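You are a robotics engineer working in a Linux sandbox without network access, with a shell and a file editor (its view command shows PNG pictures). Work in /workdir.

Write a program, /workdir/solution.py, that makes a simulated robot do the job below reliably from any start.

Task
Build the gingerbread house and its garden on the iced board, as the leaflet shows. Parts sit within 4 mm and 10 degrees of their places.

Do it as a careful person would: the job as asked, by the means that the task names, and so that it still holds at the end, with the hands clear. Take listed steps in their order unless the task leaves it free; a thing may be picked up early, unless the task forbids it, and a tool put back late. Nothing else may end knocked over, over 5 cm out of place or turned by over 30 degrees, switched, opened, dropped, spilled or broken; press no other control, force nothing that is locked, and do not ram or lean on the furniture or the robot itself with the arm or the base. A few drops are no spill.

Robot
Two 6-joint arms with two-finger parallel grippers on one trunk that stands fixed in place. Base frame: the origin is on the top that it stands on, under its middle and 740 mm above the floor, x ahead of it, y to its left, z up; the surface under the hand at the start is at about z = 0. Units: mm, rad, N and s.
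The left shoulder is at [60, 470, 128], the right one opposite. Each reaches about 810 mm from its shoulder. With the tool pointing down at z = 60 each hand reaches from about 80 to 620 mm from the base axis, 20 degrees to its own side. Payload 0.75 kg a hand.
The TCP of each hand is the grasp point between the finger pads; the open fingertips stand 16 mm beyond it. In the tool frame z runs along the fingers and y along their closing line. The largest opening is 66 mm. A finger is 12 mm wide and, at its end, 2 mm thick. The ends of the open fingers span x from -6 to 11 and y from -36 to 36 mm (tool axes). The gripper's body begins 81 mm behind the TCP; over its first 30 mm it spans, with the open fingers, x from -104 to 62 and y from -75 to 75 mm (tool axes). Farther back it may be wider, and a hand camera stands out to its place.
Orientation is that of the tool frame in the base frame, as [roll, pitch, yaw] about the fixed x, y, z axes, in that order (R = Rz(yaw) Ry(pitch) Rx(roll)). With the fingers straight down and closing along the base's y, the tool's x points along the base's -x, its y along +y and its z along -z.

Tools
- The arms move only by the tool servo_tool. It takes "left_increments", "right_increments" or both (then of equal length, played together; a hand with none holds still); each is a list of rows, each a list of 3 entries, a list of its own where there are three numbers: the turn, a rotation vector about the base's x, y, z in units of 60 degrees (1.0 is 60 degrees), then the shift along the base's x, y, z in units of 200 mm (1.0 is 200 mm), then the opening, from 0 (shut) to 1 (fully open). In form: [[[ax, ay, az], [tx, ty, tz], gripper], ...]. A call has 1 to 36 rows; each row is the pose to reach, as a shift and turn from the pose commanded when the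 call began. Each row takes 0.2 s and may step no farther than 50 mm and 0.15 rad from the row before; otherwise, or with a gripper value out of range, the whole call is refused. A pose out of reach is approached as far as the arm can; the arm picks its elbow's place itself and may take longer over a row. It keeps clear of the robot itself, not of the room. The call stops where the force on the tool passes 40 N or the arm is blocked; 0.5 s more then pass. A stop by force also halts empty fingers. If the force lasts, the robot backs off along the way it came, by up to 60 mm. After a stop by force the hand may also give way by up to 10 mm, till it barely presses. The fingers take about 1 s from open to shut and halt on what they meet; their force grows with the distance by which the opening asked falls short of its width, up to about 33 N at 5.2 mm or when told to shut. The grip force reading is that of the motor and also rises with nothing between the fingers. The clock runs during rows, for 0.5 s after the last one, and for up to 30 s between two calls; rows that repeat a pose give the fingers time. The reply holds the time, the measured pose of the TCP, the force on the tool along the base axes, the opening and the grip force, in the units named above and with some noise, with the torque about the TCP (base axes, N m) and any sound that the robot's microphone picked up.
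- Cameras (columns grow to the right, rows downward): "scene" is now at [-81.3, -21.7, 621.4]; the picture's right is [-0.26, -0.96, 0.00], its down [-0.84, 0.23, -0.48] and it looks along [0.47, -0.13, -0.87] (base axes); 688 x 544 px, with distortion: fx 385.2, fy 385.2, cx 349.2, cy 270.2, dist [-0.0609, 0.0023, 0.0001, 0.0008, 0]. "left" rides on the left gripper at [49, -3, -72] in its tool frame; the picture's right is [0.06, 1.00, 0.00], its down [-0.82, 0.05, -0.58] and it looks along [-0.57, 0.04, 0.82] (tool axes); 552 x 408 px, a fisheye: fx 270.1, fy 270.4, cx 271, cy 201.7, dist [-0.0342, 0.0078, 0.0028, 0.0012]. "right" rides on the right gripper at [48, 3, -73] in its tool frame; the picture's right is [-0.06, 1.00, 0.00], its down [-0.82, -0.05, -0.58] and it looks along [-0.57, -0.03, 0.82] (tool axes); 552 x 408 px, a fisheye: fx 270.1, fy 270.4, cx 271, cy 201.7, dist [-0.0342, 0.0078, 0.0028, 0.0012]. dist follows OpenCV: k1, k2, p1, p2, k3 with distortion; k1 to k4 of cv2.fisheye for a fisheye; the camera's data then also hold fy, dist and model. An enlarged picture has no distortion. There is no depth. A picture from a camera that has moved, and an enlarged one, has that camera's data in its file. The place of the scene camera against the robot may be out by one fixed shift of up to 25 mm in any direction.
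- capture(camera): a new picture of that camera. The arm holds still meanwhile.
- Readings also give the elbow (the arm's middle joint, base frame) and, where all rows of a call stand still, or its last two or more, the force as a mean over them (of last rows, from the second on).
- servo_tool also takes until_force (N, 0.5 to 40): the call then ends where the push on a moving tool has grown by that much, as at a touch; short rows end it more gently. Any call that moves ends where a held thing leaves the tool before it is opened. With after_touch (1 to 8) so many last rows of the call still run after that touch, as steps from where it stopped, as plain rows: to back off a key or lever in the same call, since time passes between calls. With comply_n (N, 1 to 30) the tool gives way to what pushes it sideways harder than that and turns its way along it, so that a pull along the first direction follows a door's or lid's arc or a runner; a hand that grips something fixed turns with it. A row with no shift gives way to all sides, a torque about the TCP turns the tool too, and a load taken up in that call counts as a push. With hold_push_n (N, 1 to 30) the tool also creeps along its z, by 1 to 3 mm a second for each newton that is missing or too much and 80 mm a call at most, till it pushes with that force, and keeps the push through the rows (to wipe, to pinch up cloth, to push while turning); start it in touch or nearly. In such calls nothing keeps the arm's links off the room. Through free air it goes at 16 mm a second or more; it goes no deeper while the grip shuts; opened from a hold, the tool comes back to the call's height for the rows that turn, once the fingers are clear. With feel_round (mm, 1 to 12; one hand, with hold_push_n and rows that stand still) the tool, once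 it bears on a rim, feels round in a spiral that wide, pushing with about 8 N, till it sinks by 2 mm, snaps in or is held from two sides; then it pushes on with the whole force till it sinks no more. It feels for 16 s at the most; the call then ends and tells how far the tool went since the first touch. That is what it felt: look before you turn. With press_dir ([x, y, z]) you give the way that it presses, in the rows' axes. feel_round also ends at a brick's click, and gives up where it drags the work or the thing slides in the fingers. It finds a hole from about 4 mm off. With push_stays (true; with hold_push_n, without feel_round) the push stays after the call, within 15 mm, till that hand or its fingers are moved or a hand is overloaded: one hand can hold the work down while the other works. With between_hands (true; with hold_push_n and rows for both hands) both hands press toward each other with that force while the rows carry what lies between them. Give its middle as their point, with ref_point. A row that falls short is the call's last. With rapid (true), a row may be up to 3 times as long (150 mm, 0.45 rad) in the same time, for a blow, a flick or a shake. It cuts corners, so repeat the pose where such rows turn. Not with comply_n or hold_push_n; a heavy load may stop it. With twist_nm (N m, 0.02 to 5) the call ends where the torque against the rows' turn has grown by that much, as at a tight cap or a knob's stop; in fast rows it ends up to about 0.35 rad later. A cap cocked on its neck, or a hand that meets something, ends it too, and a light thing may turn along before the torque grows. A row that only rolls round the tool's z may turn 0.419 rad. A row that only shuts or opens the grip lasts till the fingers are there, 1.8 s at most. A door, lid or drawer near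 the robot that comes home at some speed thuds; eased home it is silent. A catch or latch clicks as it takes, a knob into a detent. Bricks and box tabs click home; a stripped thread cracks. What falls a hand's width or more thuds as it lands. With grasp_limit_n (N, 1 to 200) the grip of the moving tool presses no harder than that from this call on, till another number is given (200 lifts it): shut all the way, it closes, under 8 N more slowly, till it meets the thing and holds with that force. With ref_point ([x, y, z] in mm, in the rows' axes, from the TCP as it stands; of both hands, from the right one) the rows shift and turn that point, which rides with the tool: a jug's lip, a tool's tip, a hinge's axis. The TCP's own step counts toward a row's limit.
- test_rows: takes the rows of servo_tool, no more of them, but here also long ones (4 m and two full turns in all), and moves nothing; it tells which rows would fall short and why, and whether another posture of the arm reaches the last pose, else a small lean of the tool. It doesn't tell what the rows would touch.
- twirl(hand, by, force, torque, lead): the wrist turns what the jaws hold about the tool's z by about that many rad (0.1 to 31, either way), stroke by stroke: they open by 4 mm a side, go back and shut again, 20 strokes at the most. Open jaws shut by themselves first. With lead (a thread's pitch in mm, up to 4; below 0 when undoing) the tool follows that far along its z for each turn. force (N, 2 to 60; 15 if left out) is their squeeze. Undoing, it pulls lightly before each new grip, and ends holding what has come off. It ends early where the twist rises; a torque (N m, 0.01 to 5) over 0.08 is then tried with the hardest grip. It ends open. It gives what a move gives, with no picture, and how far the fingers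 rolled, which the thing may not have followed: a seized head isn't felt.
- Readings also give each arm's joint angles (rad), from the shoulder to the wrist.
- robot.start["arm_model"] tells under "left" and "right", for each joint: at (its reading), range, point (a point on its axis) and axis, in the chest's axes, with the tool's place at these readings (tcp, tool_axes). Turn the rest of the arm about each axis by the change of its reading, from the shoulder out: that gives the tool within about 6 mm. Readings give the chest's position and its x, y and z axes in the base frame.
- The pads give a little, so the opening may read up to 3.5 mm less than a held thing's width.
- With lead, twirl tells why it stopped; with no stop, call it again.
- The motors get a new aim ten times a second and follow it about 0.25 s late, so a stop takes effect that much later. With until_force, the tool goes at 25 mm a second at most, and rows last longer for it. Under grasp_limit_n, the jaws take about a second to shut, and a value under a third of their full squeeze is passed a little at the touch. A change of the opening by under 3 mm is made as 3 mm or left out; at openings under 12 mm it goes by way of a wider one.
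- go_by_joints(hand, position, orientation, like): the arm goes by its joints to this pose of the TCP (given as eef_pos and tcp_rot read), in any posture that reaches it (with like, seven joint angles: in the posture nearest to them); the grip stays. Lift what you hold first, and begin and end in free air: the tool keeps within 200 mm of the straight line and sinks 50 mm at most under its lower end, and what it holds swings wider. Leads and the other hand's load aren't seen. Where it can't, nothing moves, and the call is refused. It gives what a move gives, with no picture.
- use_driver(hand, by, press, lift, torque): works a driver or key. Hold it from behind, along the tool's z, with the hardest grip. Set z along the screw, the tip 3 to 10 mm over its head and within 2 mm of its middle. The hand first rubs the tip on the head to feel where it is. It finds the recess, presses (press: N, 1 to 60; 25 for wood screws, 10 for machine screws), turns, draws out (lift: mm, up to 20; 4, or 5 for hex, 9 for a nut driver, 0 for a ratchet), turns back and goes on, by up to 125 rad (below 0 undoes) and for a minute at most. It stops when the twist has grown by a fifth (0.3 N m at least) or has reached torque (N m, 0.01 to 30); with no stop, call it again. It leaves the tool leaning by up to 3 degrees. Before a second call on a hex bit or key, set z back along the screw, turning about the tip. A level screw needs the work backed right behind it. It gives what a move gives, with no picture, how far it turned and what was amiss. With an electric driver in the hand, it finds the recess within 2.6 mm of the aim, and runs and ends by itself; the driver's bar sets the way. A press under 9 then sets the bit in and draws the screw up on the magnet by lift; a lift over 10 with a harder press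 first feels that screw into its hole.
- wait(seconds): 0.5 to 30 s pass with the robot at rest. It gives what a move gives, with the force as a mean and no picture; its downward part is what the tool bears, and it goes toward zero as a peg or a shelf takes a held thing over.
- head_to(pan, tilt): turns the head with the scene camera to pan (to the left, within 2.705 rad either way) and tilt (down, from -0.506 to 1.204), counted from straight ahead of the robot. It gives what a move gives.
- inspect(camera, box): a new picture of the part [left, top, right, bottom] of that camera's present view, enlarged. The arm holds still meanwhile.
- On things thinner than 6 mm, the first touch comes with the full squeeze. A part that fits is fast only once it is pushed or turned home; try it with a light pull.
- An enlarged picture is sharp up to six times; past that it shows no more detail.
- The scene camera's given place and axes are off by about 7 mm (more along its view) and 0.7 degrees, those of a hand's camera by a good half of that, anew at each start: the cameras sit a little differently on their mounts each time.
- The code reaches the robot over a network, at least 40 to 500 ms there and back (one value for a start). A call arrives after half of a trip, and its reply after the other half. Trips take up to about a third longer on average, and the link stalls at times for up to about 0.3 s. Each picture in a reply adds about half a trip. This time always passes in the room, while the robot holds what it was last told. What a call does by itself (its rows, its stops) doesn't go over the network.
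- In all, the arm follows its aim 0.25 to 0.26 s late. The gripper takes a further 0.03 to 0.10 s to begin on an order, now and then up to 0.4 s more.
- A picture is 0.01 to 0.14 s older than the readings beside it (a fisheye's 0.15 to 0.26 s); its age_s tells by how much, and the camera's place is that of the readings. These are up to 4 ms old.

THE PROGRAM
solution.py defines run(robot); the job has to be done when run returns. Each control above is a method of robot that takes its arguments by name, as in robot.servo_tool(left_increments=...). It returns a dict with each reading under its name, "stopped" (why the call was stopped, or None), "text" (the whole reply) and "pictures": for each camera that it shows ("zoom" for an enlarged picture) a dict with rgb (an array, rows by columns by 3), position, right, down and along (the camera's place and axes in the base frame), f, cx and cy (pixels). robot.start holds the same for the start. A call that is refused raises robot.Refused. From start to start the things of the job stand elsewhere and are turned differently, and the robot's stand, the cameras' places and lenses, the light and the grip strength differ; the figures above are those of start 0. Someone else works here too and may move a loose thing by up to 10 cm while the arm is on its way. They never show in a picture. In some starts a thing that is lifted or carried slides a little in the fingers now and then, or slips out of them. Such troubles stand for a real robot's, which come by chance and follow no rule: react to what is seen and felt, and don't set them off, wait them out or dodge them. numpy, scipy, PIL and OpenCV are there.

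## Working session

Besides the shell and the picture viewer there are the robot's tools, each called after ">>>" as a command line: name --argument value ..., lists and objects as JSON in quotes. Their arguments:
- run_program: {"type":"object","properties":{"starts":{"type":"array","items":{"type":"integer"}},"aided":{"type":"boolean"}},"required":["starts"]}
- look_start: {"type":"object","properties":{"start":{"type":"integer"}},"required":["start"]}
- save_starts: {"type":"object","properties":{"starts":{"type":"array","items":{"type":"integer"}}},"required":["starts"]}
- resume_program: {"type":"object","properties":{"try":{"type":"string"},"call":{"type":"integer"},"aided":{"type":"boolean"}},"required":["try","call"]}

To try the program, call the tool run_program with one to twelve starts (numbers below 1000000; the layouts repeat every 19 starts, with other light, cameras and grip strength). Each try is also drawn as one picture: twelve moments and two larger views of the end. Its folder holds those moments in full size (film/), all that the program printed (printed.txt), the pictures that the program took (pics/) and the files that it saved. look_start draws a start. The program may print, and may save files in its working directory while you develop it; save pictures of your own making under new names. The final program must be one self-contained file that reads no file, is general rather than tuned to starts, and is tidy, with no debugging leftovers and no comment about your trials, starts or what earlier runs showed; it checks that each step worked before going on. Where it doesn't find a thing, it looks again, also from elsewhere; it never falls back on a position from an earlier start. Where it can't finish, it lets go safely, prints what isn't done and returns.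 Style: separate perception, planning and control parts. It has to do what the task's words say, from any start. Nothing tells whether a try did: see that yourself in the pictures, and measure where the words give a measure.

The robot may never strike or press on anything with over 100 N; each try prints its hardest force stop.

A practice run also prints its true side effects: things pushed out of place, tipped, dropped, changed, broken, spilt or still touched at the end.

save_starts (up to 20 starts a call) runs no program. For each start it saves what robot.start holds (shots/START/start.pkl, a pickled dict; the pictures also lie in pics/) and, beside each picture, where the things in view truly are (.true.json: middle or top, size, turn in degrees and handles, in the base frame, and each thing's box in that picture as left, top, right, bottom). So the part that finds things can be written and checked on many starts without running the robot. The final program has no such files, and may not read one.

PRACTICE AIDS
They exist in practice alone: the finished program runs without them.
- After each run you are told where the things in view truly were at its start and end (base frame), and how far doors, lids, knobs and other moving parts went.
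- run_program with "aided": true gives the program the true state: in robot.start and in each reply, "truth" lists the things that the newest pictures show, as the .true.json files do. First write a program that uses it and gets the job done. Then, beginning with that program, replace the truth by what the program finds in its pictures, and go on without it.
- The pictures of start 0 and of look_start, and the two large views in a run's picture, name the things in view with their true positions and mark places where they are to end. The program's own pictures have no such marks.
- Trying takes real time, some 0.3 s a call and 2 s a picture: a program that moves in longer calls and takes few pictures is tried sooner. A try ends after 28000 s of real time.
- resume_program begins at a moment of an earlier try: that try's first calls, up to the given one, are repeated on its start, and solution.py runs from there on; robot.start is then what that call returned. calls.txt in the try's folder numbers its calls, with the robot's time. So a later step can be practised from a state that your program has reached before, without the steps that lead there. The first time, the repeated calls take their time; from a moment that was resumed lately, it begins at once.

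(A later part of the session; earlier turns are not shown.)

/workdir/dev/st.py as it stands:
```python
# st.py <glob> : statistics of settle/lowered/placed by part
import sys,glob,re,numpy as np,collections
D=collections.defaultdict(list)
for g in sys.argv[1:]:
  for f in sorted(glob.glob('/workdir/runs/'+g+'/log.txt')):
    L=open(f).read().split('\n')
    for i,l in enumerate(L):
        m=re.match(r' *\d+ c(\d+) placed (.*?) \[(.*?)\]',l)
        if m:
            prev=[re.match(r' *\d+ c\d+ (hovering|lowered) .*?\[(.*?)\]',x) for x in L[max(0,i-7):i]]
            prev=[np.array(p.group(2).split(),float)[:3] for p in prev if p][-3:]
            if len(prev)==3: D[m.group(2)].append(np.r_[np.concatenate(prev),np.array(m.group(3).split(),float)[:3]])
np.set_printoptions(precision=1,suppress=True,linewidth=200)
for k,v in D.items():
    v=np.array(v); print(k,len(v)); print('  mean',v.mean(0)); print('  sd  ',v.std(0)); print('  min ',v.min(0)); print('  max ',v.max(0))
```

>>> run_program --starts '[87,88,89,90,91,92,93,94,95,96,97,98]' --aided true

```text
start 87: the program ran to its end; ended at 1187 s after 720 calls; force stops 0; side effects: none; picture: runs/027_start87/film.png
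truly, at the start (base frame, mm): iced cake board middle [383.0, 62.0, 11.0], turned -91.0 degrees; window gable middle [395.0, 284.0, 62.0], turned -111.0 degrees; door gable middle [356.0, 299.0, 62.0], turned -111.0 degrees; gingerbread wall middle [277.0, 329.0, 40.0], turned -111.0 degrees; gingerbread wall middle [316.0, 314.0, 40.0], turned -111.0 degrees; gingerbread roof middle [152.0, 191.0, 10.0], turned 90.0 degrees; gingerbread roof middle [456.0, 465.0, 10.0], turned -89.0 degrees; gingerbread chimney middle [492.0, 298.0, 20.0], turned 82.0 degrees; gingerbread tree middle [443.0, -131.0, 50.0], turned -92.0 degrees; gingerbread tree middle [485.0, -132.0, 50.0], turned -92.0 degrees; gingerbread man middle [401.0, -129.0, 44.0], turned -92.0 degrees; sugar snowman middle [324.0, -220.0, 24.0], turned 75.0 degrees; gingerbread fence middle [317.0, -127.0, 29.0], turned -92.0 degrees; gingerbread fence middle [359.0, -128.0, 29.0], turned -92.0 degrees; red gumdrop middle [232.0, -92.0, 9.0], turned 124.0 degrees; yellow gumdrop middle [276.0, -213.0, 9.0], turned 3.0 degrees
truly, at the end (base frame, mm): iced cake board middle [383.0, 62.0, 11.0], turned -91.0 degrees; window gable middle [476.0, 60.0, 66.0], turned 89.0 degrees; door gable middle [389.0, 61.0, 66.0], turned -91.0 degrees; gingerbread wall middle [434.0, 104.0, 44.0], turned 179.0 degrees; gingerbread wall middle [432.0, 17.0, 44.0], turned 179.0 degrees; gingerbread roof middle [431.0, 21.0, 98.0], turned -90.0 degrees; gingerbread roof middle [434.0, 100.0, 98.0], turned -90.0 degrees; gingerbread chimney middle [436.0, 61.0, 135.0], turned 90.0 degrees; gingerbread tree middle [434.0, 163.0, 54.0], turned -90.0 degrees; gingerbread tree middle [430.0, -39.0, 54.0], turned -91.0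 degrees; gingerbread man middle [342.0, 151.0, 48.0], turned -91.0 degrees; sugar snowman middle [342.0, -26.0, 38.0], turned -18.0 degrees; gingerbread fence middle [290.0, 151.0, 33.0], turned -91.0 degrees; gingerbread fence middle [288.0, -24.0, 33.0], turned -91.0 degrees; red gumdrop middle [357.0, 37.0, 23.0], turned -117.0 degrees; red gumdrop middle [357.0, 88.0, 23.0], turned -101.0 degrees
left green gumdrop: the green gumdrop isn't where it was
The house and its garden are built.
real 1856 s, robot calls 1562 s, cpu 191 s

start 88: the program ran to its end; ended at 1167 s after 705 calls; force stops 0; side effects: none; picture: runs/027_start88/film.png
truly, at the start (base frame, mm): iced cake board middle [392.0, -49.0, 11.0], turned -91.0 degrees; window gable middle [459.0, 187.0, 62.0], turned -100.0 degrees; door gable middle [418.0, 194.0, 62.0], turned -100.0 degrees; gingerbread wall middle [335.0, 208.0, 40.0], turned -100.0 degrees; gingerbread wall middle [377.0, 201.0, 40.0], turned -100.0 degrees; gingerbread roof middle [145.0, 64.0, 10.0], turned -22.0 degrees; gingerbread roof middle [215.0, 294.0, 10.0], turned -6.0 degrees; gingerbread chimney middle [397.0, 393.0, 20.0], turned 42.0 degrees; gingerbread tree middle [428.0, -234.0, 50.0], turned -90.0 degrees; gingerbread tree middle [470.0, -234.0, 50.0], turned -90.0 degrees; gingerbread man middle [386.0, -233.0, 44.0], turned -90.0 degrees; sugar snowman middle [415.0, -300.0, 24.0], turned -89.0 degrees; gingerbread fence middle [302.0, -233.0, 29.0], turned -90.0 degrees; gingerbread fence middle [344.0, -233.0, 29.0], turned -90.0 degrees; red gumdrop middle [127.0, -310.0, 9.0], turned 139.0 degrees; red gumdrop middle [227.0, -96.0, 9.0], turned 157.0 degrees
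truly, at the end (base frame, mm): iced cake board middle [393.0, -49.0, 11.0], turned -91.0 degrees; window gable middle [485.0, -51.0, 66.0], turned -91.0 degrees; door gable middle [398.0, -50.0, 66.0], turned 89.0 degrees; gingerbread wall middle [443.0, -6.0, 44.0], turned 179.0 degrees; gingerbread wall middle [442.0, -93.0, 44.0], turned 179.0 degrees; gingerbread roof middle [439.0, -90.0, 98.0], turned 90.0 degrees; gingerbread roof middle [442.0, -11.0, 98.0], turned -90.0 degrees; gingerbread chimney middle [444.0, -50.0, 135.0], turned -90.0 degrees; gingerbread tree middle [444.0, 51.0, 54.0], turned -91.0 degrees; gingerbread tree middle [441.0, -151.0, 54.0], turned -91.0 degrees; gingerbread man middle [352.0, 39.0, 48.0], turned 89.0 degrees; sugar snowman middle [350.0, -137.0, 38.0], turned 170.0 degrees; gingerbread fence middle [299.0, 40.0, 33.0], turned 90.0 degrees; gingerbread fence middle [297.0, -136.0, 33.0], turned -90.0 degrees; red gumdrop middle [366.0, -76.0, 23.0], turned -43.0 degrees; red gumdrop middle [367.0, -23.0, 23.0], turned 47.0 degrees
window gable: the window gable has slid in the fingers
window gable: the window gable has slid in the fingers
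window gable: the window gable has slid in the fingers
The house and its garden are built.
real 1859 s, robot calls 1541 s, cpu 215 s

start 89: the program ran to its end; ended at 1108 s after 661 calls; force stops 0; side effects: none; picture: runs/027_start89/film.png
truly, at the start (base frame, mm): iced cake board middle [372.0, 70.0, 11.0], turned -91.0 degrees; window gable middle [439.0, 298.0, 62.0], turned -92.0 degrees; door gable middle [397.0, 300.0, 62.0], turned -92.0 degrees; gingerbread wall middle [313.0, 303.0, 40.0], turned -92.0 degrees; gingerbread wall middle [355.0, 302.0, 40.0], turned -92.0 degrees; gingerbread roof middle [88.0, 149.0, 10.0], turned -49.0 degrees; gingerbread roof middle [241.0, 457.0, 10.0], turned -136.0 degrees; gingerbread chimney middle [496.0, 427.0, 20.0], turned -62.0 degrees; gingerbread tree middle [460.0, -135.0, 50.0], turned -90.0 degrees; gingerbread tree middle [502.0, -135.0, 50.0], turned -90.0 degrees; gingerbread man middle [418.0, -135.0, 44.0], turned -90.0 degrees; sugar snowman middle [592.0, -213.0, 24.0], turned -75.0 degrees; gingerbread fence middle [334.0, -135.0, 29.0], turned -90.0 degrees; gingerbread fence middle [376.0, -135.0, 29.0], turned -90.0 degrees; red gumdrop middle [167.0, 49.0, 9.0], turned 136.0 degrees; red gumdrop middle [214.0, -31.0, 9.0], turned 139.0 degrees
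truly, at the end (base frame, mm): iced cake board middle [372.0, 70.0, 11.0], turned -91.0 degrees; window gable middle [465.0, 69.0, 66.0], turned 89.0 degrees; door gable middle [378.0, 70.0, 66.0], turned -90.0 degrees; gingerbread wall middle [421.0, 113.0, 44.0], turned 179.0 degrees; gingerbread wall middle [420.0, 25.0, 44.0], turned 179.0 degrees; gingerbread roof middle [421.0, 30.0, 98.0], turned 89.0 degrees; gingerbread roof middle [423.0, 109.0, 98.0], turned 89.0 degrees; gingerbread chimney middle [424.0, 70.0, 135.0], turned 89.0 degrees; gingerbread tree middle [424.0, 171.0, 54.0], turned -91.0 degrees; gingerbread tree middle [421.0, -32.0, 54.0], turned -90.0 degrees; gingerbread man middle [333.0, 158.0, 48.0], turned -90.0 degrees; sugar snowman middle [330.0, -19.0, 38.0], turned -126.0 degrees; gingerbread fence middle [280.0, 159.0, 33.0], turned -91.0 degrees; gingerbread fence middle [277.0, -16.0, 33.0], turned -91.0 degrees; red gumdrop middle [346.0, 96.0, 23.0], turned 5.0 degrees; red gumdrop middle [346.0, 45.0, 23.0], turned -129.0 degrees
The house and its garden are built.
real 1755 s, robot calls 1469 s, cpu 177 s

start 90: the program ran to its end; ended at 1215 s after 701 calls; force stops 0; side effects: none; picture: runs/027_start90/film.png
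truly, at the start (base frame, mm): iced cake board middle [313.0, -98.0, 11.0], turned -87.0 degrees; window gable middle [452.0, 149.0, 62.0], turned -84.0 degrees; door gable middle [410.0, 145.0, 62.0], turned -84.0 degrees; gingerbread wall middle [327.0, 136.0, 40.0], turned -84.0 degrees; gingerbread wall middle [368.0, 140.0, 40.0], turned -84.0 degrees; gingerbread roof middle [205.0, 157.0, 10.0], turned 109.0 degrees; gingerbread roof middle [199.0, 306.0, 10.0], turned -177.0 degrees; gingerbread chimney middle [345.0, 245.0, 20.0], turned -146.0 degrees; gingerbread tree middle [410.0, -285.0, 50.0], turned -90.0 degrees; gingerbread tree middle [452.0, -285.0, 50.0], turned -90.0 degrees; gingerbread man middle [368.0, -285.0, 44.0], turned -90.0 degrees; sugar snowman middle [220.0, -350.0, 24.0], turned 44.0 degrees; gingerbread fence middle [284.0, -285.0, 29.0], turned -90.0 degrees; gingerbread fence middle [326.0, -285.0, 29.0], turned -90.0 degrees; red gumdrop middle [109.0, -21.0, 9.0], turned -95.0 degrees; red gumdrop middle [501.0, -329.0, 9.0], turned 136.0 degrees
truly, at the end (base frame, mm): iced cake board middle [313.0, -98.0, 11.0], turned -87.0 degrees; window gable middle [405.0, -93.0, 66.0], turned -87.0 degrees; door gable middle [318.0, -98.0, 66.0], turned 93.0 degrees; gingerbread wall middle [359.0, -53.0, 44.0], turned -177.0 degrees; gingerbread wall middle [364.0, -138.0, 44.0], turned -177.0 degrees; gingerbread roof middle [360.0, -56.0, 98.0], turned 93.0 degrees; gingerbread roof middle [364.0, -135.0, 98.0], turned 93.0 degrees; gingerbread chimney middle [364.0, -95.0, 135.0], turned 93.0 degrees; gingerbread tree middle [358.0, 5.0, 54.0], turned 93.0 degrees; gingerbread tree middle [367.0, -196.0, 54.0], turned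 -88.0 degrees; gingerbread man middle [266.0, -12.0, 48.0], turned -87.0 degrees; sugar snowman middle [275.0, -188.0, 38.0], turned 177.0 degrees; gingerbread fence middle [214.0, -15.0, 33.0], turned -87.0 degrees; gingerbread fence middle [223.0, -191.0, 33.0], turned -87.0 degrees; red gumdrop middle [287.0, -126.0, 23.0], turned 120.0 degrees; red gumdrop middle [286.0, -73.0, 23.0], turned 65.0 degrees
The house and its garden are built.
real 1888 s, robot calls 1610 s, cpu 178 s

start 91: the program ran to its end; ended at 1206 s after 649 calls; force stops 0; side effects: none; picture: runs/027_start91/film.png
truly, at the start (base frame, mm): iced cake board middle [387.0, -86.0, 11.0], turned -84.0 degrees; window gable middle [443.0, 169.0, 62.0], turned -86.0 degrees; door gable middle [401.0, 166.0, 62.0], turned -86.0 degrees; gingerbread wall middle [317.0, 160.0, 40.0], turned -86.0 degrees; gingerbread wall middle [359.0, 163.0, 40.0], turned -86.0 degrees; gingerbread roof middle [128.0, 25.0, 10.0], turned -168.0 degrees; gingerbread roof middle [140.0, 261.0, 10.0], turned 81.0 degrees; gingerbread chimney middle [351.0, 296.0, 20.0], turned -77.0 degrees; gingerbread tree middle [445.0, -322.0, 50.0], turned -90.0 degrees; gingerbread tree middle [487.0, -322.0, 50.0], turned -90.0 degrees; gingerbread man middle [403.0, -322.0, 44.0], turned -90.0 degrees; sugar snowman middle [548.0, -361.0, 24.0], turned 43.0 degrees; gingerbread fence middle [319.0, -322.0, 29.0], turned -90.0 degrees; gingerbread fence middle [361.0, -322.0, 29.0], turned -90.0 degrees; red gumdrop middle [166.0, -160.0, 9.0], turned 41.0 degrees; red gumdrop middle [475.0, -449.0, 9.0], turned 59.0 degrees
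truly, at the end (base frame, mm): iced cake board middle [388.0, -86.0, 11.0], turned -84.0 degrees; window gable middle [481.0, -77.0, 66.0], turned -84.0 degrees; door gable middle [393.0, -84.0, 66.0], turned -85.0 degrees; gingerbread wall middle [432.0, -39.0, 44.0], turned 6.0 degrees; gingerbread wall middle [441.0, -124.0, 44.0], turned -174.0 degrees; gingerbread roof middle [440.0, -120.0, 98.0], turned -85.0 degrees; gingerbread roof middle [432.0, -41.0, 98.0], turned -85.0 degrees; gingerbread chimney middle [437.0, -81.0, 135.0], turned 95.0 degrees; gingerbread tree middle [448.0, -182.0, 54.0], turned -84.0 degrees; gingerbread tree middle [427.0, 19.0, 54.0], turned -85.0 degrees; gingerbread man middle [338.0, -3.0, 48.0], turned -84.0 degrees; sugar snowman middle [355.0, -178.0, 38.0], turned -32.0 degrees; gingerbread fence middle [303.0, -182.0, 33.0], turned -84.0 degrees; gingerbread fence middle [286.0, -7.0, 33.0], turned 96.0 degrees; red gumdrop middle [359.0, -63.0, 23.0], turned -128.0 degrees; red gumdrop middle [364.0, -115.0, 23.0], turned -166.0 degrees
The house and its garden are built.
real 1783 s, robot calls 1509 s, cpu 172 s

start 92: the program ran to its end; ended at 1108 s after 636 calls; force stops 0; side effects: none; picture: runs/027_start92/film.png
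truly, at the start (base frame, mm): iced cake board middle [370.0, -85.0, 11.0], turned -90.0 degrees; window gable middle [502.0, 160.0, 62.0], turned -94.0 degrees; door gable middle [460.0, 163.0, 62.0], turned -94.0 degrees; gingerbread wall middle [376.0, 169.0, 40.0], turned -94.0 degrees; gingerbread wall middle [418.0, 166.0, 40.0], turned -94.0 degrees; gingerbread roof middle [172.0, 34.0, 10.0], turned 157.0 degrees; gingerbread roof middle [239.0, 291.0, 10.0], turned -140.0 degrees; gingerbread chimney middle [643.0, 181.0, 20.0], turned -176.0 degrees; gingerbread tree middle [444.0, -302.0, 50.0], turned -92.0 degrees; gingerbread tree middle [486.0, -304.0, 50.0], turned -92.0 degrees; gingerbread man middle [402.0, -300.0, 44.0], turned -92.0 degrees; sugar snowman middle [185.0, -184.0, 24.0], turned 1.0 degrees; gingerbread fence middle [318.0, -297.0, 29.0], turned -92.0 degrees; gingerbread fence middle [360.0, -299.0, 29.0], turned -92.0 degrees; red gumdrop middle [278.0, -332.0, 9.0], turned -92.0 degrees; red gumdrop middle [189.0, -75.0, 9.0], turned -2.0 degrees
truly, at the end (base frame, mm): iced cake board middle [370.0, -85.0, 11.0], turned -90.0 degrees; window gable middle [463.0, -84.0, 66.0], turned -90.0 degrees; door gable middle [376.0, -84.0, 66.0], turned -90.0 degrees; gingerbread wall middle [419.0, -42.0, 44.0], turned 0.0 degrees; gingerbread wall middle [418.0, -129.0, 44.0], turned 180.0 degrees; gingerbread roof middle [421.0, -124.0, 98.0], turned -90.0 degrees; gingerbread roof middle [417.0, -44.0, 98.0], turned -90.0 degrees; gingerbread chimney middle [421.0, -84.0, 135.0], turned 90.0 degrees; gingerbread tree middle [420.0, 16.0, 54.0], turned 90.0 degrees; gingerbread tree middle [420.0, -187.0, 54.0], turned -90.0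 degrees; gingerbread man middle [329.0, 4.0, 48.0], turned -90.0 degrees; sugar snowman middle [329.0, -172.0, 38.0], turned -93.0 degrees; gingerbread fence middle [276.0, -173.0, 33.0], turned -90.0 degrees; gingerbread fence middle [276.0, 4.0, 33.0], turned 90.0 degrees; red gumdrop middle [343.0, -111.0, 23.0], turned -179.0 degrees; red gumdrop middle [343.0, -59.0, 23.0], turned -149.0 degrees
The house and its garden are built.
real 1685 s, robot calls 1416 s, cpu 166 s

start 93: the program ran to its end; ended at 1187 s after 713 calls; force stops 0; side effects: none; picture: runs/027_start93/film.png
truly, at the start (base frame, mm): iced cake board middle [366.0, -23.0, 11.0], turned -90.0 degrees; window gable middle [504.0, 224.0, 62.0], turned -92.0 degrees; door gable middle [462.0, 225.0, 62.0], turned -92.0 degrees; gingerbread wall middle [378.0, 228.0, 40.0], turned -92.0 degrees; gingerbread wall middle [420.0, 227.0, 40.0], turned -92.0 degrees; gingerbread roof middle [168.0, 203.0, 10.0], turned 119.0 degrees; gingerbread roof middle [213.0, 350.0, 10.0], turned 63.0 degrees; gingerbread chimney middle [412.0, 393.0, 20.0], turned -94.0 degrees; gingerbread tree middle [458.0, -250.0, 50.0], turned -83.0 degrees; gingerbread tree middle [499.0, -244.0, 50.0], turned -83.0 degrees; gingerbread man middle [416.0, -255.0, 44.0], turned -83.0 degrees; sugar snowman middle [201.0, -114.0, 24.0], turned 30.0 degrees; gingerbread fence middle [333.0, -266.0, 29.0], turned -83.0 degrees; gingerbread fence middle [374.0, -260.0, 29.0], turned -83.0 degrees; red gumdrop middle [59.0, -214.0, 9.0], turned 25.0 degrees; red gumdrop middle [358.0, -341.0, 9.0], turned 4.0 degrees
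truly, at the end (base frame, mm): iced cake board middle [366.0, -23.0, 11.0], turned -90.0 degrees; window gable middle [459.0, -23.0, 66.0], turned -90.0 degrees; door gable middle [371.0, -24.0, 66.0], turned -90.0 degrees; gingerbread wall middle [415.0, 20.0, 44.0], turned 180.0 degrees; gingerbread wall middle [415.0, -67.0, 44.0], turned 0.0 degrees; gingerbread roof middle [416.0, 16.0, 98.0], turned 90.0 degrees; gingerbread roof middle [413.0, -63.0, 98.0], turned -90.0 degrees; gingerbread chimney middle [416.0, -23.0, 135.0], turned 90.0 degrees; gingerbread tree middle [417.0, 77.0, 54.0], turned -90.0 degrees; gingerbread tree middle [414.0, -125.0, 54.0], turned -91.0 degrees; gingerbread man middle [325.0, 66.0, 48.0], turned 89.0 degrees; sugar snowman middle [322.0, -110.0, 38.0], turned -130.0 degrees; gingerbread fence middle [273.0, 65.0, 33.0], turned 90.0 degrees; gingerbread fence middle [271.0, -110.0, 33.0], turned -90.0 degrees; red gumdrop middle [339.0, 2.0, 23.0], turned -134.0 degrees; red gumdrop middle [340.0, -50.0, 23.0], turned 10.0 degrees
left wall: the wall has slid in the fingers
left wall: the wall has slid in the fingers
man: the man has slid in the fingers
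The house and its garden are built.
real 1894 s, robot calls 1581 s, cpu 214 s

start 94: the program ran to its end; ended at 1183 s after 697 calls; force stops 0; side effects: none; picture: runs/027_start94/film.png
truly, at the start (base frame, mm): iced cake board middle [364.0, -38.0, 11.0], turned -90.0 degrees; window gable middle [468.0, 225.0, 62.0], turned -87.0 degrees; door gable middle [426.0, 223.0, 62.0], turned -87.0 degrees; gingerbread wall middle [342.0, 219.0, 40.0], turned -87.0 degrees; gingerbread wall middle [384.0, 221.0, 40.0], turned -87.0 degrees; gingerbread roof middle [94.0, 118.0, 10.0], turned 172.0 degrees; gingerbread roof middle [262.0, 359.0, 10.0], turned -116.0 degrees; gingerbread chimney middle [556.0, 262.0, 20.0], turned -13.0 degrees; gingerbread tree middle [439.0, -243.0, 50.0], turned -91.0 degrees; gingerbread tree middle [481.0, -243.0, 50.0], turned -91.0 degrees; gingerbread man middle [397.0, -242.0, 44.0], turned -91.0 degrees; sugar snowman middle [129.0, -270.0, 24.0], turned 116.0 degrees; gingerbread fence middle [313.0, -240.0, 29.0], turned -91.0 degrees; gingerbread fence middle [355.0, -241.0, 29.0], turned -91.0 degrees; red gumdrop middle [200.0, -42.0, 9.0], turned 23.0 degrees; red gumdrop middle [208.0, -181.0, 9.0], turned -113.0 degrees
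truly, at the end (base frame, mm): iced cake board middle [364.0, -37.0, 11.0], turned -90.0 degrees; window gable middle [457.0, -37.0, 66.0], turned -90.0 degrees; door gable middle [371.0, -37.0, 66.0], turned -90.0 degrees; gingerbread wall middle [414.0, 5.0, 44.0], turned 0.0 degrees; gingerbread wall middle [413.0, -82.0, 44.0], turned 0.0 degrees; gingerbread roof middle [413.0, -77.0, 98.0], turned -90.0 degrees; gingerbread roof middle [415.0, 2.0, 98.0], turned -90.0 degrees; gingerbread chimney middle [415.0, -37.0, 135.0], turned -90.0 degrees; gingerbread tree middle [413.0, -140.0, 54.0], turned -91.0 degrees; gingerbread tree middle [415.0, 62.0, 54.0], turned -90.0 degrees; gingerbread man middle [323.0, 51.0, 48.0], turned 90.0 degrees; sugar snowman middle [322.0, -127.0, 38.0], turned -100.0 degrees; gingerbread fence middle [271.0, 51.0, 33.0], turned -90.0 degrees; gingerbread fence middle [270.0, -124.0, 33.0], turned -90.0 degrees; red gumdrop middle [337.0, -12.0, 23.0], turned -130.0 degrees; red gumdrop middle [337.0, -62.0, 23.0], turned 116.0 degrees
left yellow gumdrop: the yellow gumdrop isn't where it was
The house and its garden are built.
real 1875 s, robot calls 1588 s, cpu 180 s

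start 95: the program ran to its end; ended at 1062 s after 653 calls; force stops 0; side effects: none; picture: runs/027_start95/film.png
truly, at the start (base frame, mm): iced cake board middle [342.0, -131.0, 11.0], turned 87.0 degrees; window gable middle [492.0, 106.0, 62.0], turned -94.0 degrees; door gable middle [450.0, 109.0, 62.0], turned -94.0 degrees; gingerbread wall middle [366.0, 115.0, 40.0], turned -94.0 degrees; gingerbread wall middle [408.0, 112.0, 40.0], turned -94.0 degrees; gingerbread roof middle [263.0, 96.0, 10.0], turned -104.0 degrees; gingerbread roof middle [193.0, 260.0, 10.0], turned -89.0 degrees; gingerbread chimney middle [97.0, 31.0, 20.0], turned 159.0 degrees; gingerbread tree middle [432.0, -332.0, 50.0], turned -95.0 degrees; gingerbread tree middle [474.0, -335.0, 50.0], turned -95.0 degrees; gingerbread man middle [390.0, -328.0, 44.0], turned -95.0 degrees; sugar snowman middle [138.0, -251.0, 24.0], turned -139.0 degrees; gingerbread fence middle [307.0, -321.0, 29.0], turned -95.0 degrees; gingerbread fence middle [349.0, -325.0, 29.0], turned -95.0 degrees; red gumdrop middle [212.0, -531.0, 9.0], turned -11.0 degrees; red gumdrop middle [179.0, -83.0, 9.0], turned -99.0 degrees
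truly, at the end (base frame, mm): iced cake board middle [342.0, -131.0, 11.0], turned 87.0 degrees; window gable middle [248.0, -127.0, 66.0], turned -93.0 degrees; door gable middle [334.0, -132.0, 66.0], turned -93.0 degrees; gingerbread wall middle [290.0, -172.0, 44.0], turned -3.0 degrees; gingerbread wall middle [294.0, -85.0, 44.0], turned -2.0 degrees; gingerbread roof middle [290.0, -169.0, 98.0], turned 87.0 degrees; gingerbread roof middle [293.0, -90.0, 98.0], turned -93.0 degrees; gingerbread chimney middle [292.0, -129.0, 135.0], turned -93.0 degrees; gingerbread tree middle [287.0, -230.0, 54.0], turned -93.0 degrees; gingerbread tree middle [296.0, -28.0, 54.0], turned 88.0 degrees; gingerbread man middle [379.0, -221.0, 48.0], turned 87.0 degrees; sugar snowman middle [388.0, -44.0, 38.0], turned -175.0 degrees; gingerbread fence middle [440.0, -48.0, 33.0], turned 87.0 degrees; gingerbread fence middle [432.0, -224.0, 33.0], turned 88.0 degrees; red gumdrop middle [367.0, -159.0, 23.0], turned -50.0 degrees; yellow gumdrop middle [402.0, -108.0, 23.0], turned -49.0 degrees
The house and its garden are built.
real 1656 s, robot calls 1396 s, cpu 157 s

start 96: the program ran to its end; ended at 1049 s after 647 calls; force stops 0; side effects: none; picture: runs/027_start96/film.png
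truly, at the start (base frame, mm): iced cake board middle [398.0, -47.0, 11.0], turned -90.0 degrees; window gable middle [483.0, 204.0, 62.0], turned -78.0 degrees; door gable middle [442.0, 195.0, 62.0], turned -78.0 degrees; gingerbread wall middle [360.0, 177.0, 40.0], turned -78.0 degrees; gingerbread wall middle [401.0, 186.0, 40.0], turned -78.0 degrees; gingerbread roof middle [191.0, -132.0, 10.0], turned 154.0 degrees; gingerbread roof middle [181.0, 314.0, 10.0], turned -61.0 degrees; gingerbread chimney middle [121.0, 200.0, 20.0], turned -14.0 degrees; gingerbread tree middle [433.0, -241.0, 50.0], turned -88.0 degrees; gingerbread tree middle [475.0, -240.0, 50.0], turned -88.0 degrees; gingerbread man middle [391.0, -242.0, 44.0], turned -88.0 degrees; sugar snowman middle [266.0, -324.0, 24.0], turned -36.0 degrees; gingerbread fence middle [307.0, -245.0, 29.0], turned -88.0 degrees; gingerbread fence middle [349.0, -244.0, 29.0], turned -88.0 degrees; red gumdrop middle [138.0, -349.0, 9.0], turned -56.0 degrees; red gumdrop middle [214.0, 50.0, 9.0], turned 180.0 degrees
truly, at the end (base frame, mm): iced cake board middle [399.0, -47.0, 11.0], turned -90.0 degrees; window gable middle [491.0, -47.0, 66.0], turned -90.0 degrees; door gable middle [405.0, -47.0, 66.0], turned -90.0 degrees; gingerbread wall middle [448.0, -4.0, 44.0], turned 0.0 degrees; gingerbread wall middle [448.0, -91.0, 44.0], turned 0.0 degrees; gingerbread roof middle [447.0, -86.0, 98.0], turned -90.0 degrees; gingerbread roof middle [449.0, -7.0, 98.0], turned -90.0 degrees; gingerbread chimney middle [450.0, -47.0, 135.0], turned 90.0 degrees; gingerbread tree middle [448.0, 54.0, 54.0], turned -90.0 degrees; gingerbread tree middle [448.0, -149.0, 54.0], turned -91.0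 degrees; gingerbread man middle [357.0, 42.0, 48.0], turned 90.0 degrees; sugar snowman middle [357.0, -135.0, 38.0], turned -125.0 degrees; gingerbread fence middle [305.0, -135.0, 33.0], turned -90.0 degrees; gingerbread fence middle [305.0, 42.0, 33.0], turned 90.0 degrees; red gumdrop middle [373.0, -73.0, 23.0], turned 109.0 degrees; red gumdrop middle [374.0, -21.0, 23.0], turned 29.0 degrees
The house and its garden are built.
real 1699 s, robot calls 1434 s, cpu 165 s

start 97: the program ran to its end; ended at 1210 s after 768 calls; force stops 0; side effects: none; picture: runs/027_start97/film.png
truly, at the start (base frame, mm): iced cake board middle [194.0, -145.0, 11.0], turned -93.0 degrees; window gable middle [463.0, 84.0, 62.0], turned -84.0 degrees; door gable middle [422.0, 79.0, 62.0], turned -84.0 degrees; gingerbread wall middle [338.0, 70.0, 40.0], turned -84.0 degrees; gingerbread wall middle [380.0, 75.0, 40.0], turned -84.0 degrees; gingerbread roof middle [413.0, 237.0, 10.0], turned -5.0 degrees; gingerbread roof middle [78.0, 129.0, 10.0], turned -86.0 degrees; gingerbread chimney middle [293.0, 258.0, 20.0], turned -70.0 degrees; gingerbread tree middle [459.0, -352.0, 50.0], turned -96.0 degrees; gingerbread tree middle [501.0, -356.0, 50.0], turned -96.0 degrees; gingerbread man middle [418.0, -347.0, 44.0], turned -96.0 degrees; sugar snowman middle [436.0, -206.0, 24.0], turned 97.0 degrees; gingerbread fence middle [334.0, -338.0, 29.0], turned -96.0 degrees; gingerbread fence middle [376.0, -343.0, 29.0], turned -96.0 degrees; red gumdrop middle [182.0, -319.0, 9.0], turned -10.0 degrees; red gumdrop middle [422.0, -58.0, 9.0], turned -92.0 degrees
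truly, at the end (base frame, mm): iced cake board middle [218.0, -145.0, 11.0], turned -93.0 degrees; window gable middle [312.0, -151.0, 66.0], turned -93.0 degrees; door gable middle [224.0, -146.0, 66.0], turned -93.0 degrees; gingerbread wall middle [269.0, -105.0, 44.0], turned 177.0 degrees; gingerbread wall middle [265.0, -191.0, 44.0], turned 177.0 degrees; gingerbread roof middle [270.0, -109.0, 98.0], turned 87.0 degrees; gingerbread roof middle [264.0, -188.0, 98.0], turned 87.0 degrees; gingerbread chimney middle [268.0, -149.0, 135.0], turned 87.0 degrees; gingerbread tree middle [275.0, -48.0, 54.0], turned -93.0 degrees; gingerbread tree middle [263.0, -249.0, 54.0], turned -94.0 degrees; gingerbread man middle [182.0, -55.0, 48.0], turned -94.0 degrees; sugar snowman middle [172.0, -230.0, 38.0], turned 74.0 degrees; gingerbread fence middle [120.0, -227.0, 33.0], turned -93.0 degrees; gingerbread fence middle [130.0, -51.0, 33.0], turned 87.0 degrees; red gumdrop middle [190.0, -170.0, 23.0], turned -172.0 degrees; red gumdrop middle [195.0, -118.0, 23.0], turned -50.0 degrees
board: the snowman isn't where it was
The house and its garden are built.
real 1896 s, robot calls 1615 s, cpu 185 s

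start 98: the program ran to its end; ended at 1256 s after 749 calls; force stops 0; side effects: none; picture: runs/027_start98/film.png
truly, at the start (base frame, mm): iced cake board middle [391.0, -44.0, 11.0], turned -89.0 degrees; window gable middle [491.0, 224.0, 62.0], turned -97.0 degrees; door gable middle [449.0, 230.0, 62.0], turned -97.0 degrees; gingerbread wall middle [366.0, 240.0, 40.0], turned -97.0 degrees; gingerbread wall middle [407.0, 235.0, 40.0], turned -97.0 degrees; gingerbread roof middle [376.0, 380.0, 10.0], turned 107.0 degrees; gingerbread roof middle [199.0, 347.0, 10.0], turned 160.0 degrees; gingerbread chimney middle [591.0, 287.0, 20.0], turned -115.0 degrees; gingerbread tree middle [462.0, -269.0, 50.0], turned -89.0 degrees; gingerbread tree middle [504.0, -268.0, 50.0], turned -89.0 degrees; gingerbread man middle [420.0, -270.0, 44.0], turned -89.0 degrees; sugar snowman middle [219.0, -222.0, 24.0], turned -90.0 degrees; gingerbread fence middle [336.0, -271.0, 29.0], turned -89.0 degrees; gingerbread fence middle [378.0, -270.0, 29.0], turned -89.0 degrees; red gumdrop middle [153.0, -86.0, 9.0], turned 67.0 degrees; red gumdrop middle [200.0, -392.0, 9.0], turned 78.0 degrees
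truly, at the end (base frame, mm): iced cake board middle [391.0, -44.0, 11.0], turned -89.0 degrees; window gable middle [484.0, -44.0, 66.0], turned -90.0 degrees; door gable middle [397.0, -44.0, 66.0], turned 90.0 degrees; gingerbread wall middle [440.0, -1.0, 44.0], turned -180.0 degrees; gingerbread wall middle [441.0, -87.0, 44.0], turned 1.0 degrees; gingerbread roof middle [439.0, -4.0, 98.0], turned 90.0 degrees; gingerbread roof middle [442.0, -84.0, 98.0], turned -90.0 degrees; gingerbread chimney middle [442.0, -44.0, 135.0], turned 90.0 degrees; gingerbread tree middle [442.0, -145.0, 54.0], turned -90.0 degrees; gingerbread tree middle [439.0, 58.0, 54.0], turned -89.0 degrees; gingerbread man middle [348.0, 42.0, 48.0], turned 91.0 degrees; sugar snowman middle [347.0, -133.0, 38.0], turned 57.0 degrees; gingerbread fence middle [295.0, 43.0, 33.0], turned 91.0 degrees; gingerbread fence middle [297.0, -133.0, 33.0], turned -90.0 degrees; red gumdrop middle [364.0, -20.0, 23.0], turned -76.0 degrees; red gumdrop middle [365.0, -71.0, 23.0], turned -150.0 degrees
door gable: the door gable has slid in the fingers
right roof: the roof isn't where it was
snowman: a move was stopped: stopped in row 18 (right hand): the held thing left the tool; the commanded pose is now the measured one
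left fence: the fence has slid in the fingers
right fence: the fence has slid in the fingers
The house and its garden are built.
real 2068 s, robot calls 1714 s, cpu 240 s
```

```bash
cd /workdir; python dev/chk.py '027_*'; python dev/st.py '027_*' | grep -A4 "^roof\|^wall"; grep -h "hovering\|lowered" runs/027*/log.txt | awk '{k=$3; c[k]++} END{for(k in c) print k,c[k]}'; grep -c " placed " runs/027*/log.txt | cut -d: -f2 | tr '\n' ' '; grep -h "gripped roof" runs/027*/log.txt | sed 's/  */ /g' | cut -d' ' -f6,8-13 | tr '\n' ';'
```

```text
027_start87 chimney 3.0 | snowman 2.7 | right roof 1.7 | right tree 1.5 tilt 0
027_start88 right roof 3.5 | left roof 1.8 | left fence 1.8 | door gable 1.7 tilt 1
027_start89 snowman 2.4 | chimney 2.2 | man 1.7 | left wall 1.0 tilt 0
027_start90 right red gumdrop 1.7 | door gable 1.5 | window gable 1.4 | left wall 1.3 tilt 0
027_start91 door gable 2.0 | right roof 2.0 | left roof 1.9 | right fence 1.6 tilt 0
027_start92 left roof 3.5 | snowman 1.5 | man 1.4 | chimney 1.4 tilt 0
027_start93 right roof 3.2 | snowman 2.3 | right tree 2.2 | door gable 1.8 tilt 0
027_start94 right tree 2.2 | left tree 2.2 | snowman 2.0 | left wall 1.7 tilt 0
027_start95 door gable 2.0 | right roof 1.6 | left roof 1.5 | snowman 1.5 tilt 0
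027_start96 right roof 2.1 | window gable 1.5 | right tree 1.4 | left red gumdrop 1.2 tilt 0
027_start97 right roof 2.3 | left tree 2.2 | left fence 1.8 | left red gumdrop 1.8 tilt 0
027_start98 snowman 3.6 | left red gumdrop 1.8 | right fence 1.8 | right roof 1.8 tilt 0
wall 24
  mean [ 0.  -0.2 -0.7 -0.3 -0.1 -0.6  0.  -0.3  0.8  0.3 -0.3  0. ]
  sd   [0.6 0.6 0.9 0.6 0.6 1.4 0.8 0.7 0.6 1.2 0.6 0.1]
  min  [-0.7 -1.4 -2.4 -1.4 -1.5 -3.3 -1.4 -2.2  0.1 -1.8 -2.  -0.5]
  max  [1.1 0.9 1.2 0.7 1.1 2.9 1.7 1.1 2.6 2.8 0.7 0.2]
--
roof 29
  mean [ 0.2 -0.2 -0.2  0.1 -0.3 -0.4 -0.1 -0.1 -0.2  0.4 -0.   0.4]
  sd   [1.  0.6 0.9 0.9 0.9 0.7 1.  0.6 0.6 0.4 1.8 0.3]
  min  [-2.4 -1.3 -2.2 -1.6 -2.5 -1.8 -2.8 -1.9 -1.4 -0.5 -3.9  0. ]
  max  [2.9 1.2 1.6 1.7 0.8 1.1 1.6 1.1 1.4 1.  4.9 0.9]
lowered 482
hovering 242
20 20 19 20 19 19 20 20 20 19 22 20 16.30 [ 0.5 -0.7 1. 0.1 0.2;16.60 [-0.6 2.5 1. -0.3 -0.3 0.1];16.60 [-0.1 -0.4 0.6 0.2 -0.2 -0.;16.80 [ 0.2 -0.7 -0.1 -0. -0.1;16.60 [ 1.5 0.7 -0.4 -0. -0.;16.40 [ 2.7 2.1 -1.3 -0.3 0.1;16.70 [-0.5 0.3 -0.4 -0.1 0.2 0.;16.70 [-1. 0.5 0.6 0. 0.1 0.2];16.90 [-0.2 0.6 0.7 0.1 0.3 0.;16.90 [ 0. 0.2 0.7 0.1 0.1;16.90 [-0.5 1.3 0.3 -0. 0.5 -0.1];16.70 [-1.2 0.3 0.6 -0.1 -0.3 -0.3];16.70 [-0.9 -0.4 0.9 -0.1 -0.2 -0.2];16.50 [-0.5 -0.3 -0.3 -0. -0.3 0.2];16.70 [-0.9 -0.4 -0.3 0. -0.1 -0.;16.50 [ 0.4 0.1 -0.9 0.1 -0.1;16.80 [-0.8 -0.5 -0.3 -0.1 -0.2 0.1];16.80 [ 0.6 -0.5 0.7 -0.1 -0.3;16.50 [-0.5 -0.3 0.6 -0.1 0.1 0.2];16.80 [-0.1 0.3 -0.6 -0.2 0.4 0.;16.60 [-0.2 1.2 2.2 -0.1 0.1 -0.2];16.60 [ 0. 0.3 0.7 0.1 -0.2;16.80 [-1.5 0.8 0. -0.3 0. 0.2];16.50 [-0.9 0.1 1.4 -0.2 -0.2 -0.1];16.80 [ 0.7 -0.2 0.6 0.1 0.1;16.50 [ 0.2 -0.6 0.5 0.1 -0.6;16.40 [ 0.9 -0.1 0.1 0.1 0.;16.60 [-0.6 -0.5 0.4 0.1 0.2 -0.1];16.60 [-0.9 0.9 -0.7 -0.1 0.2 0.1];
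```

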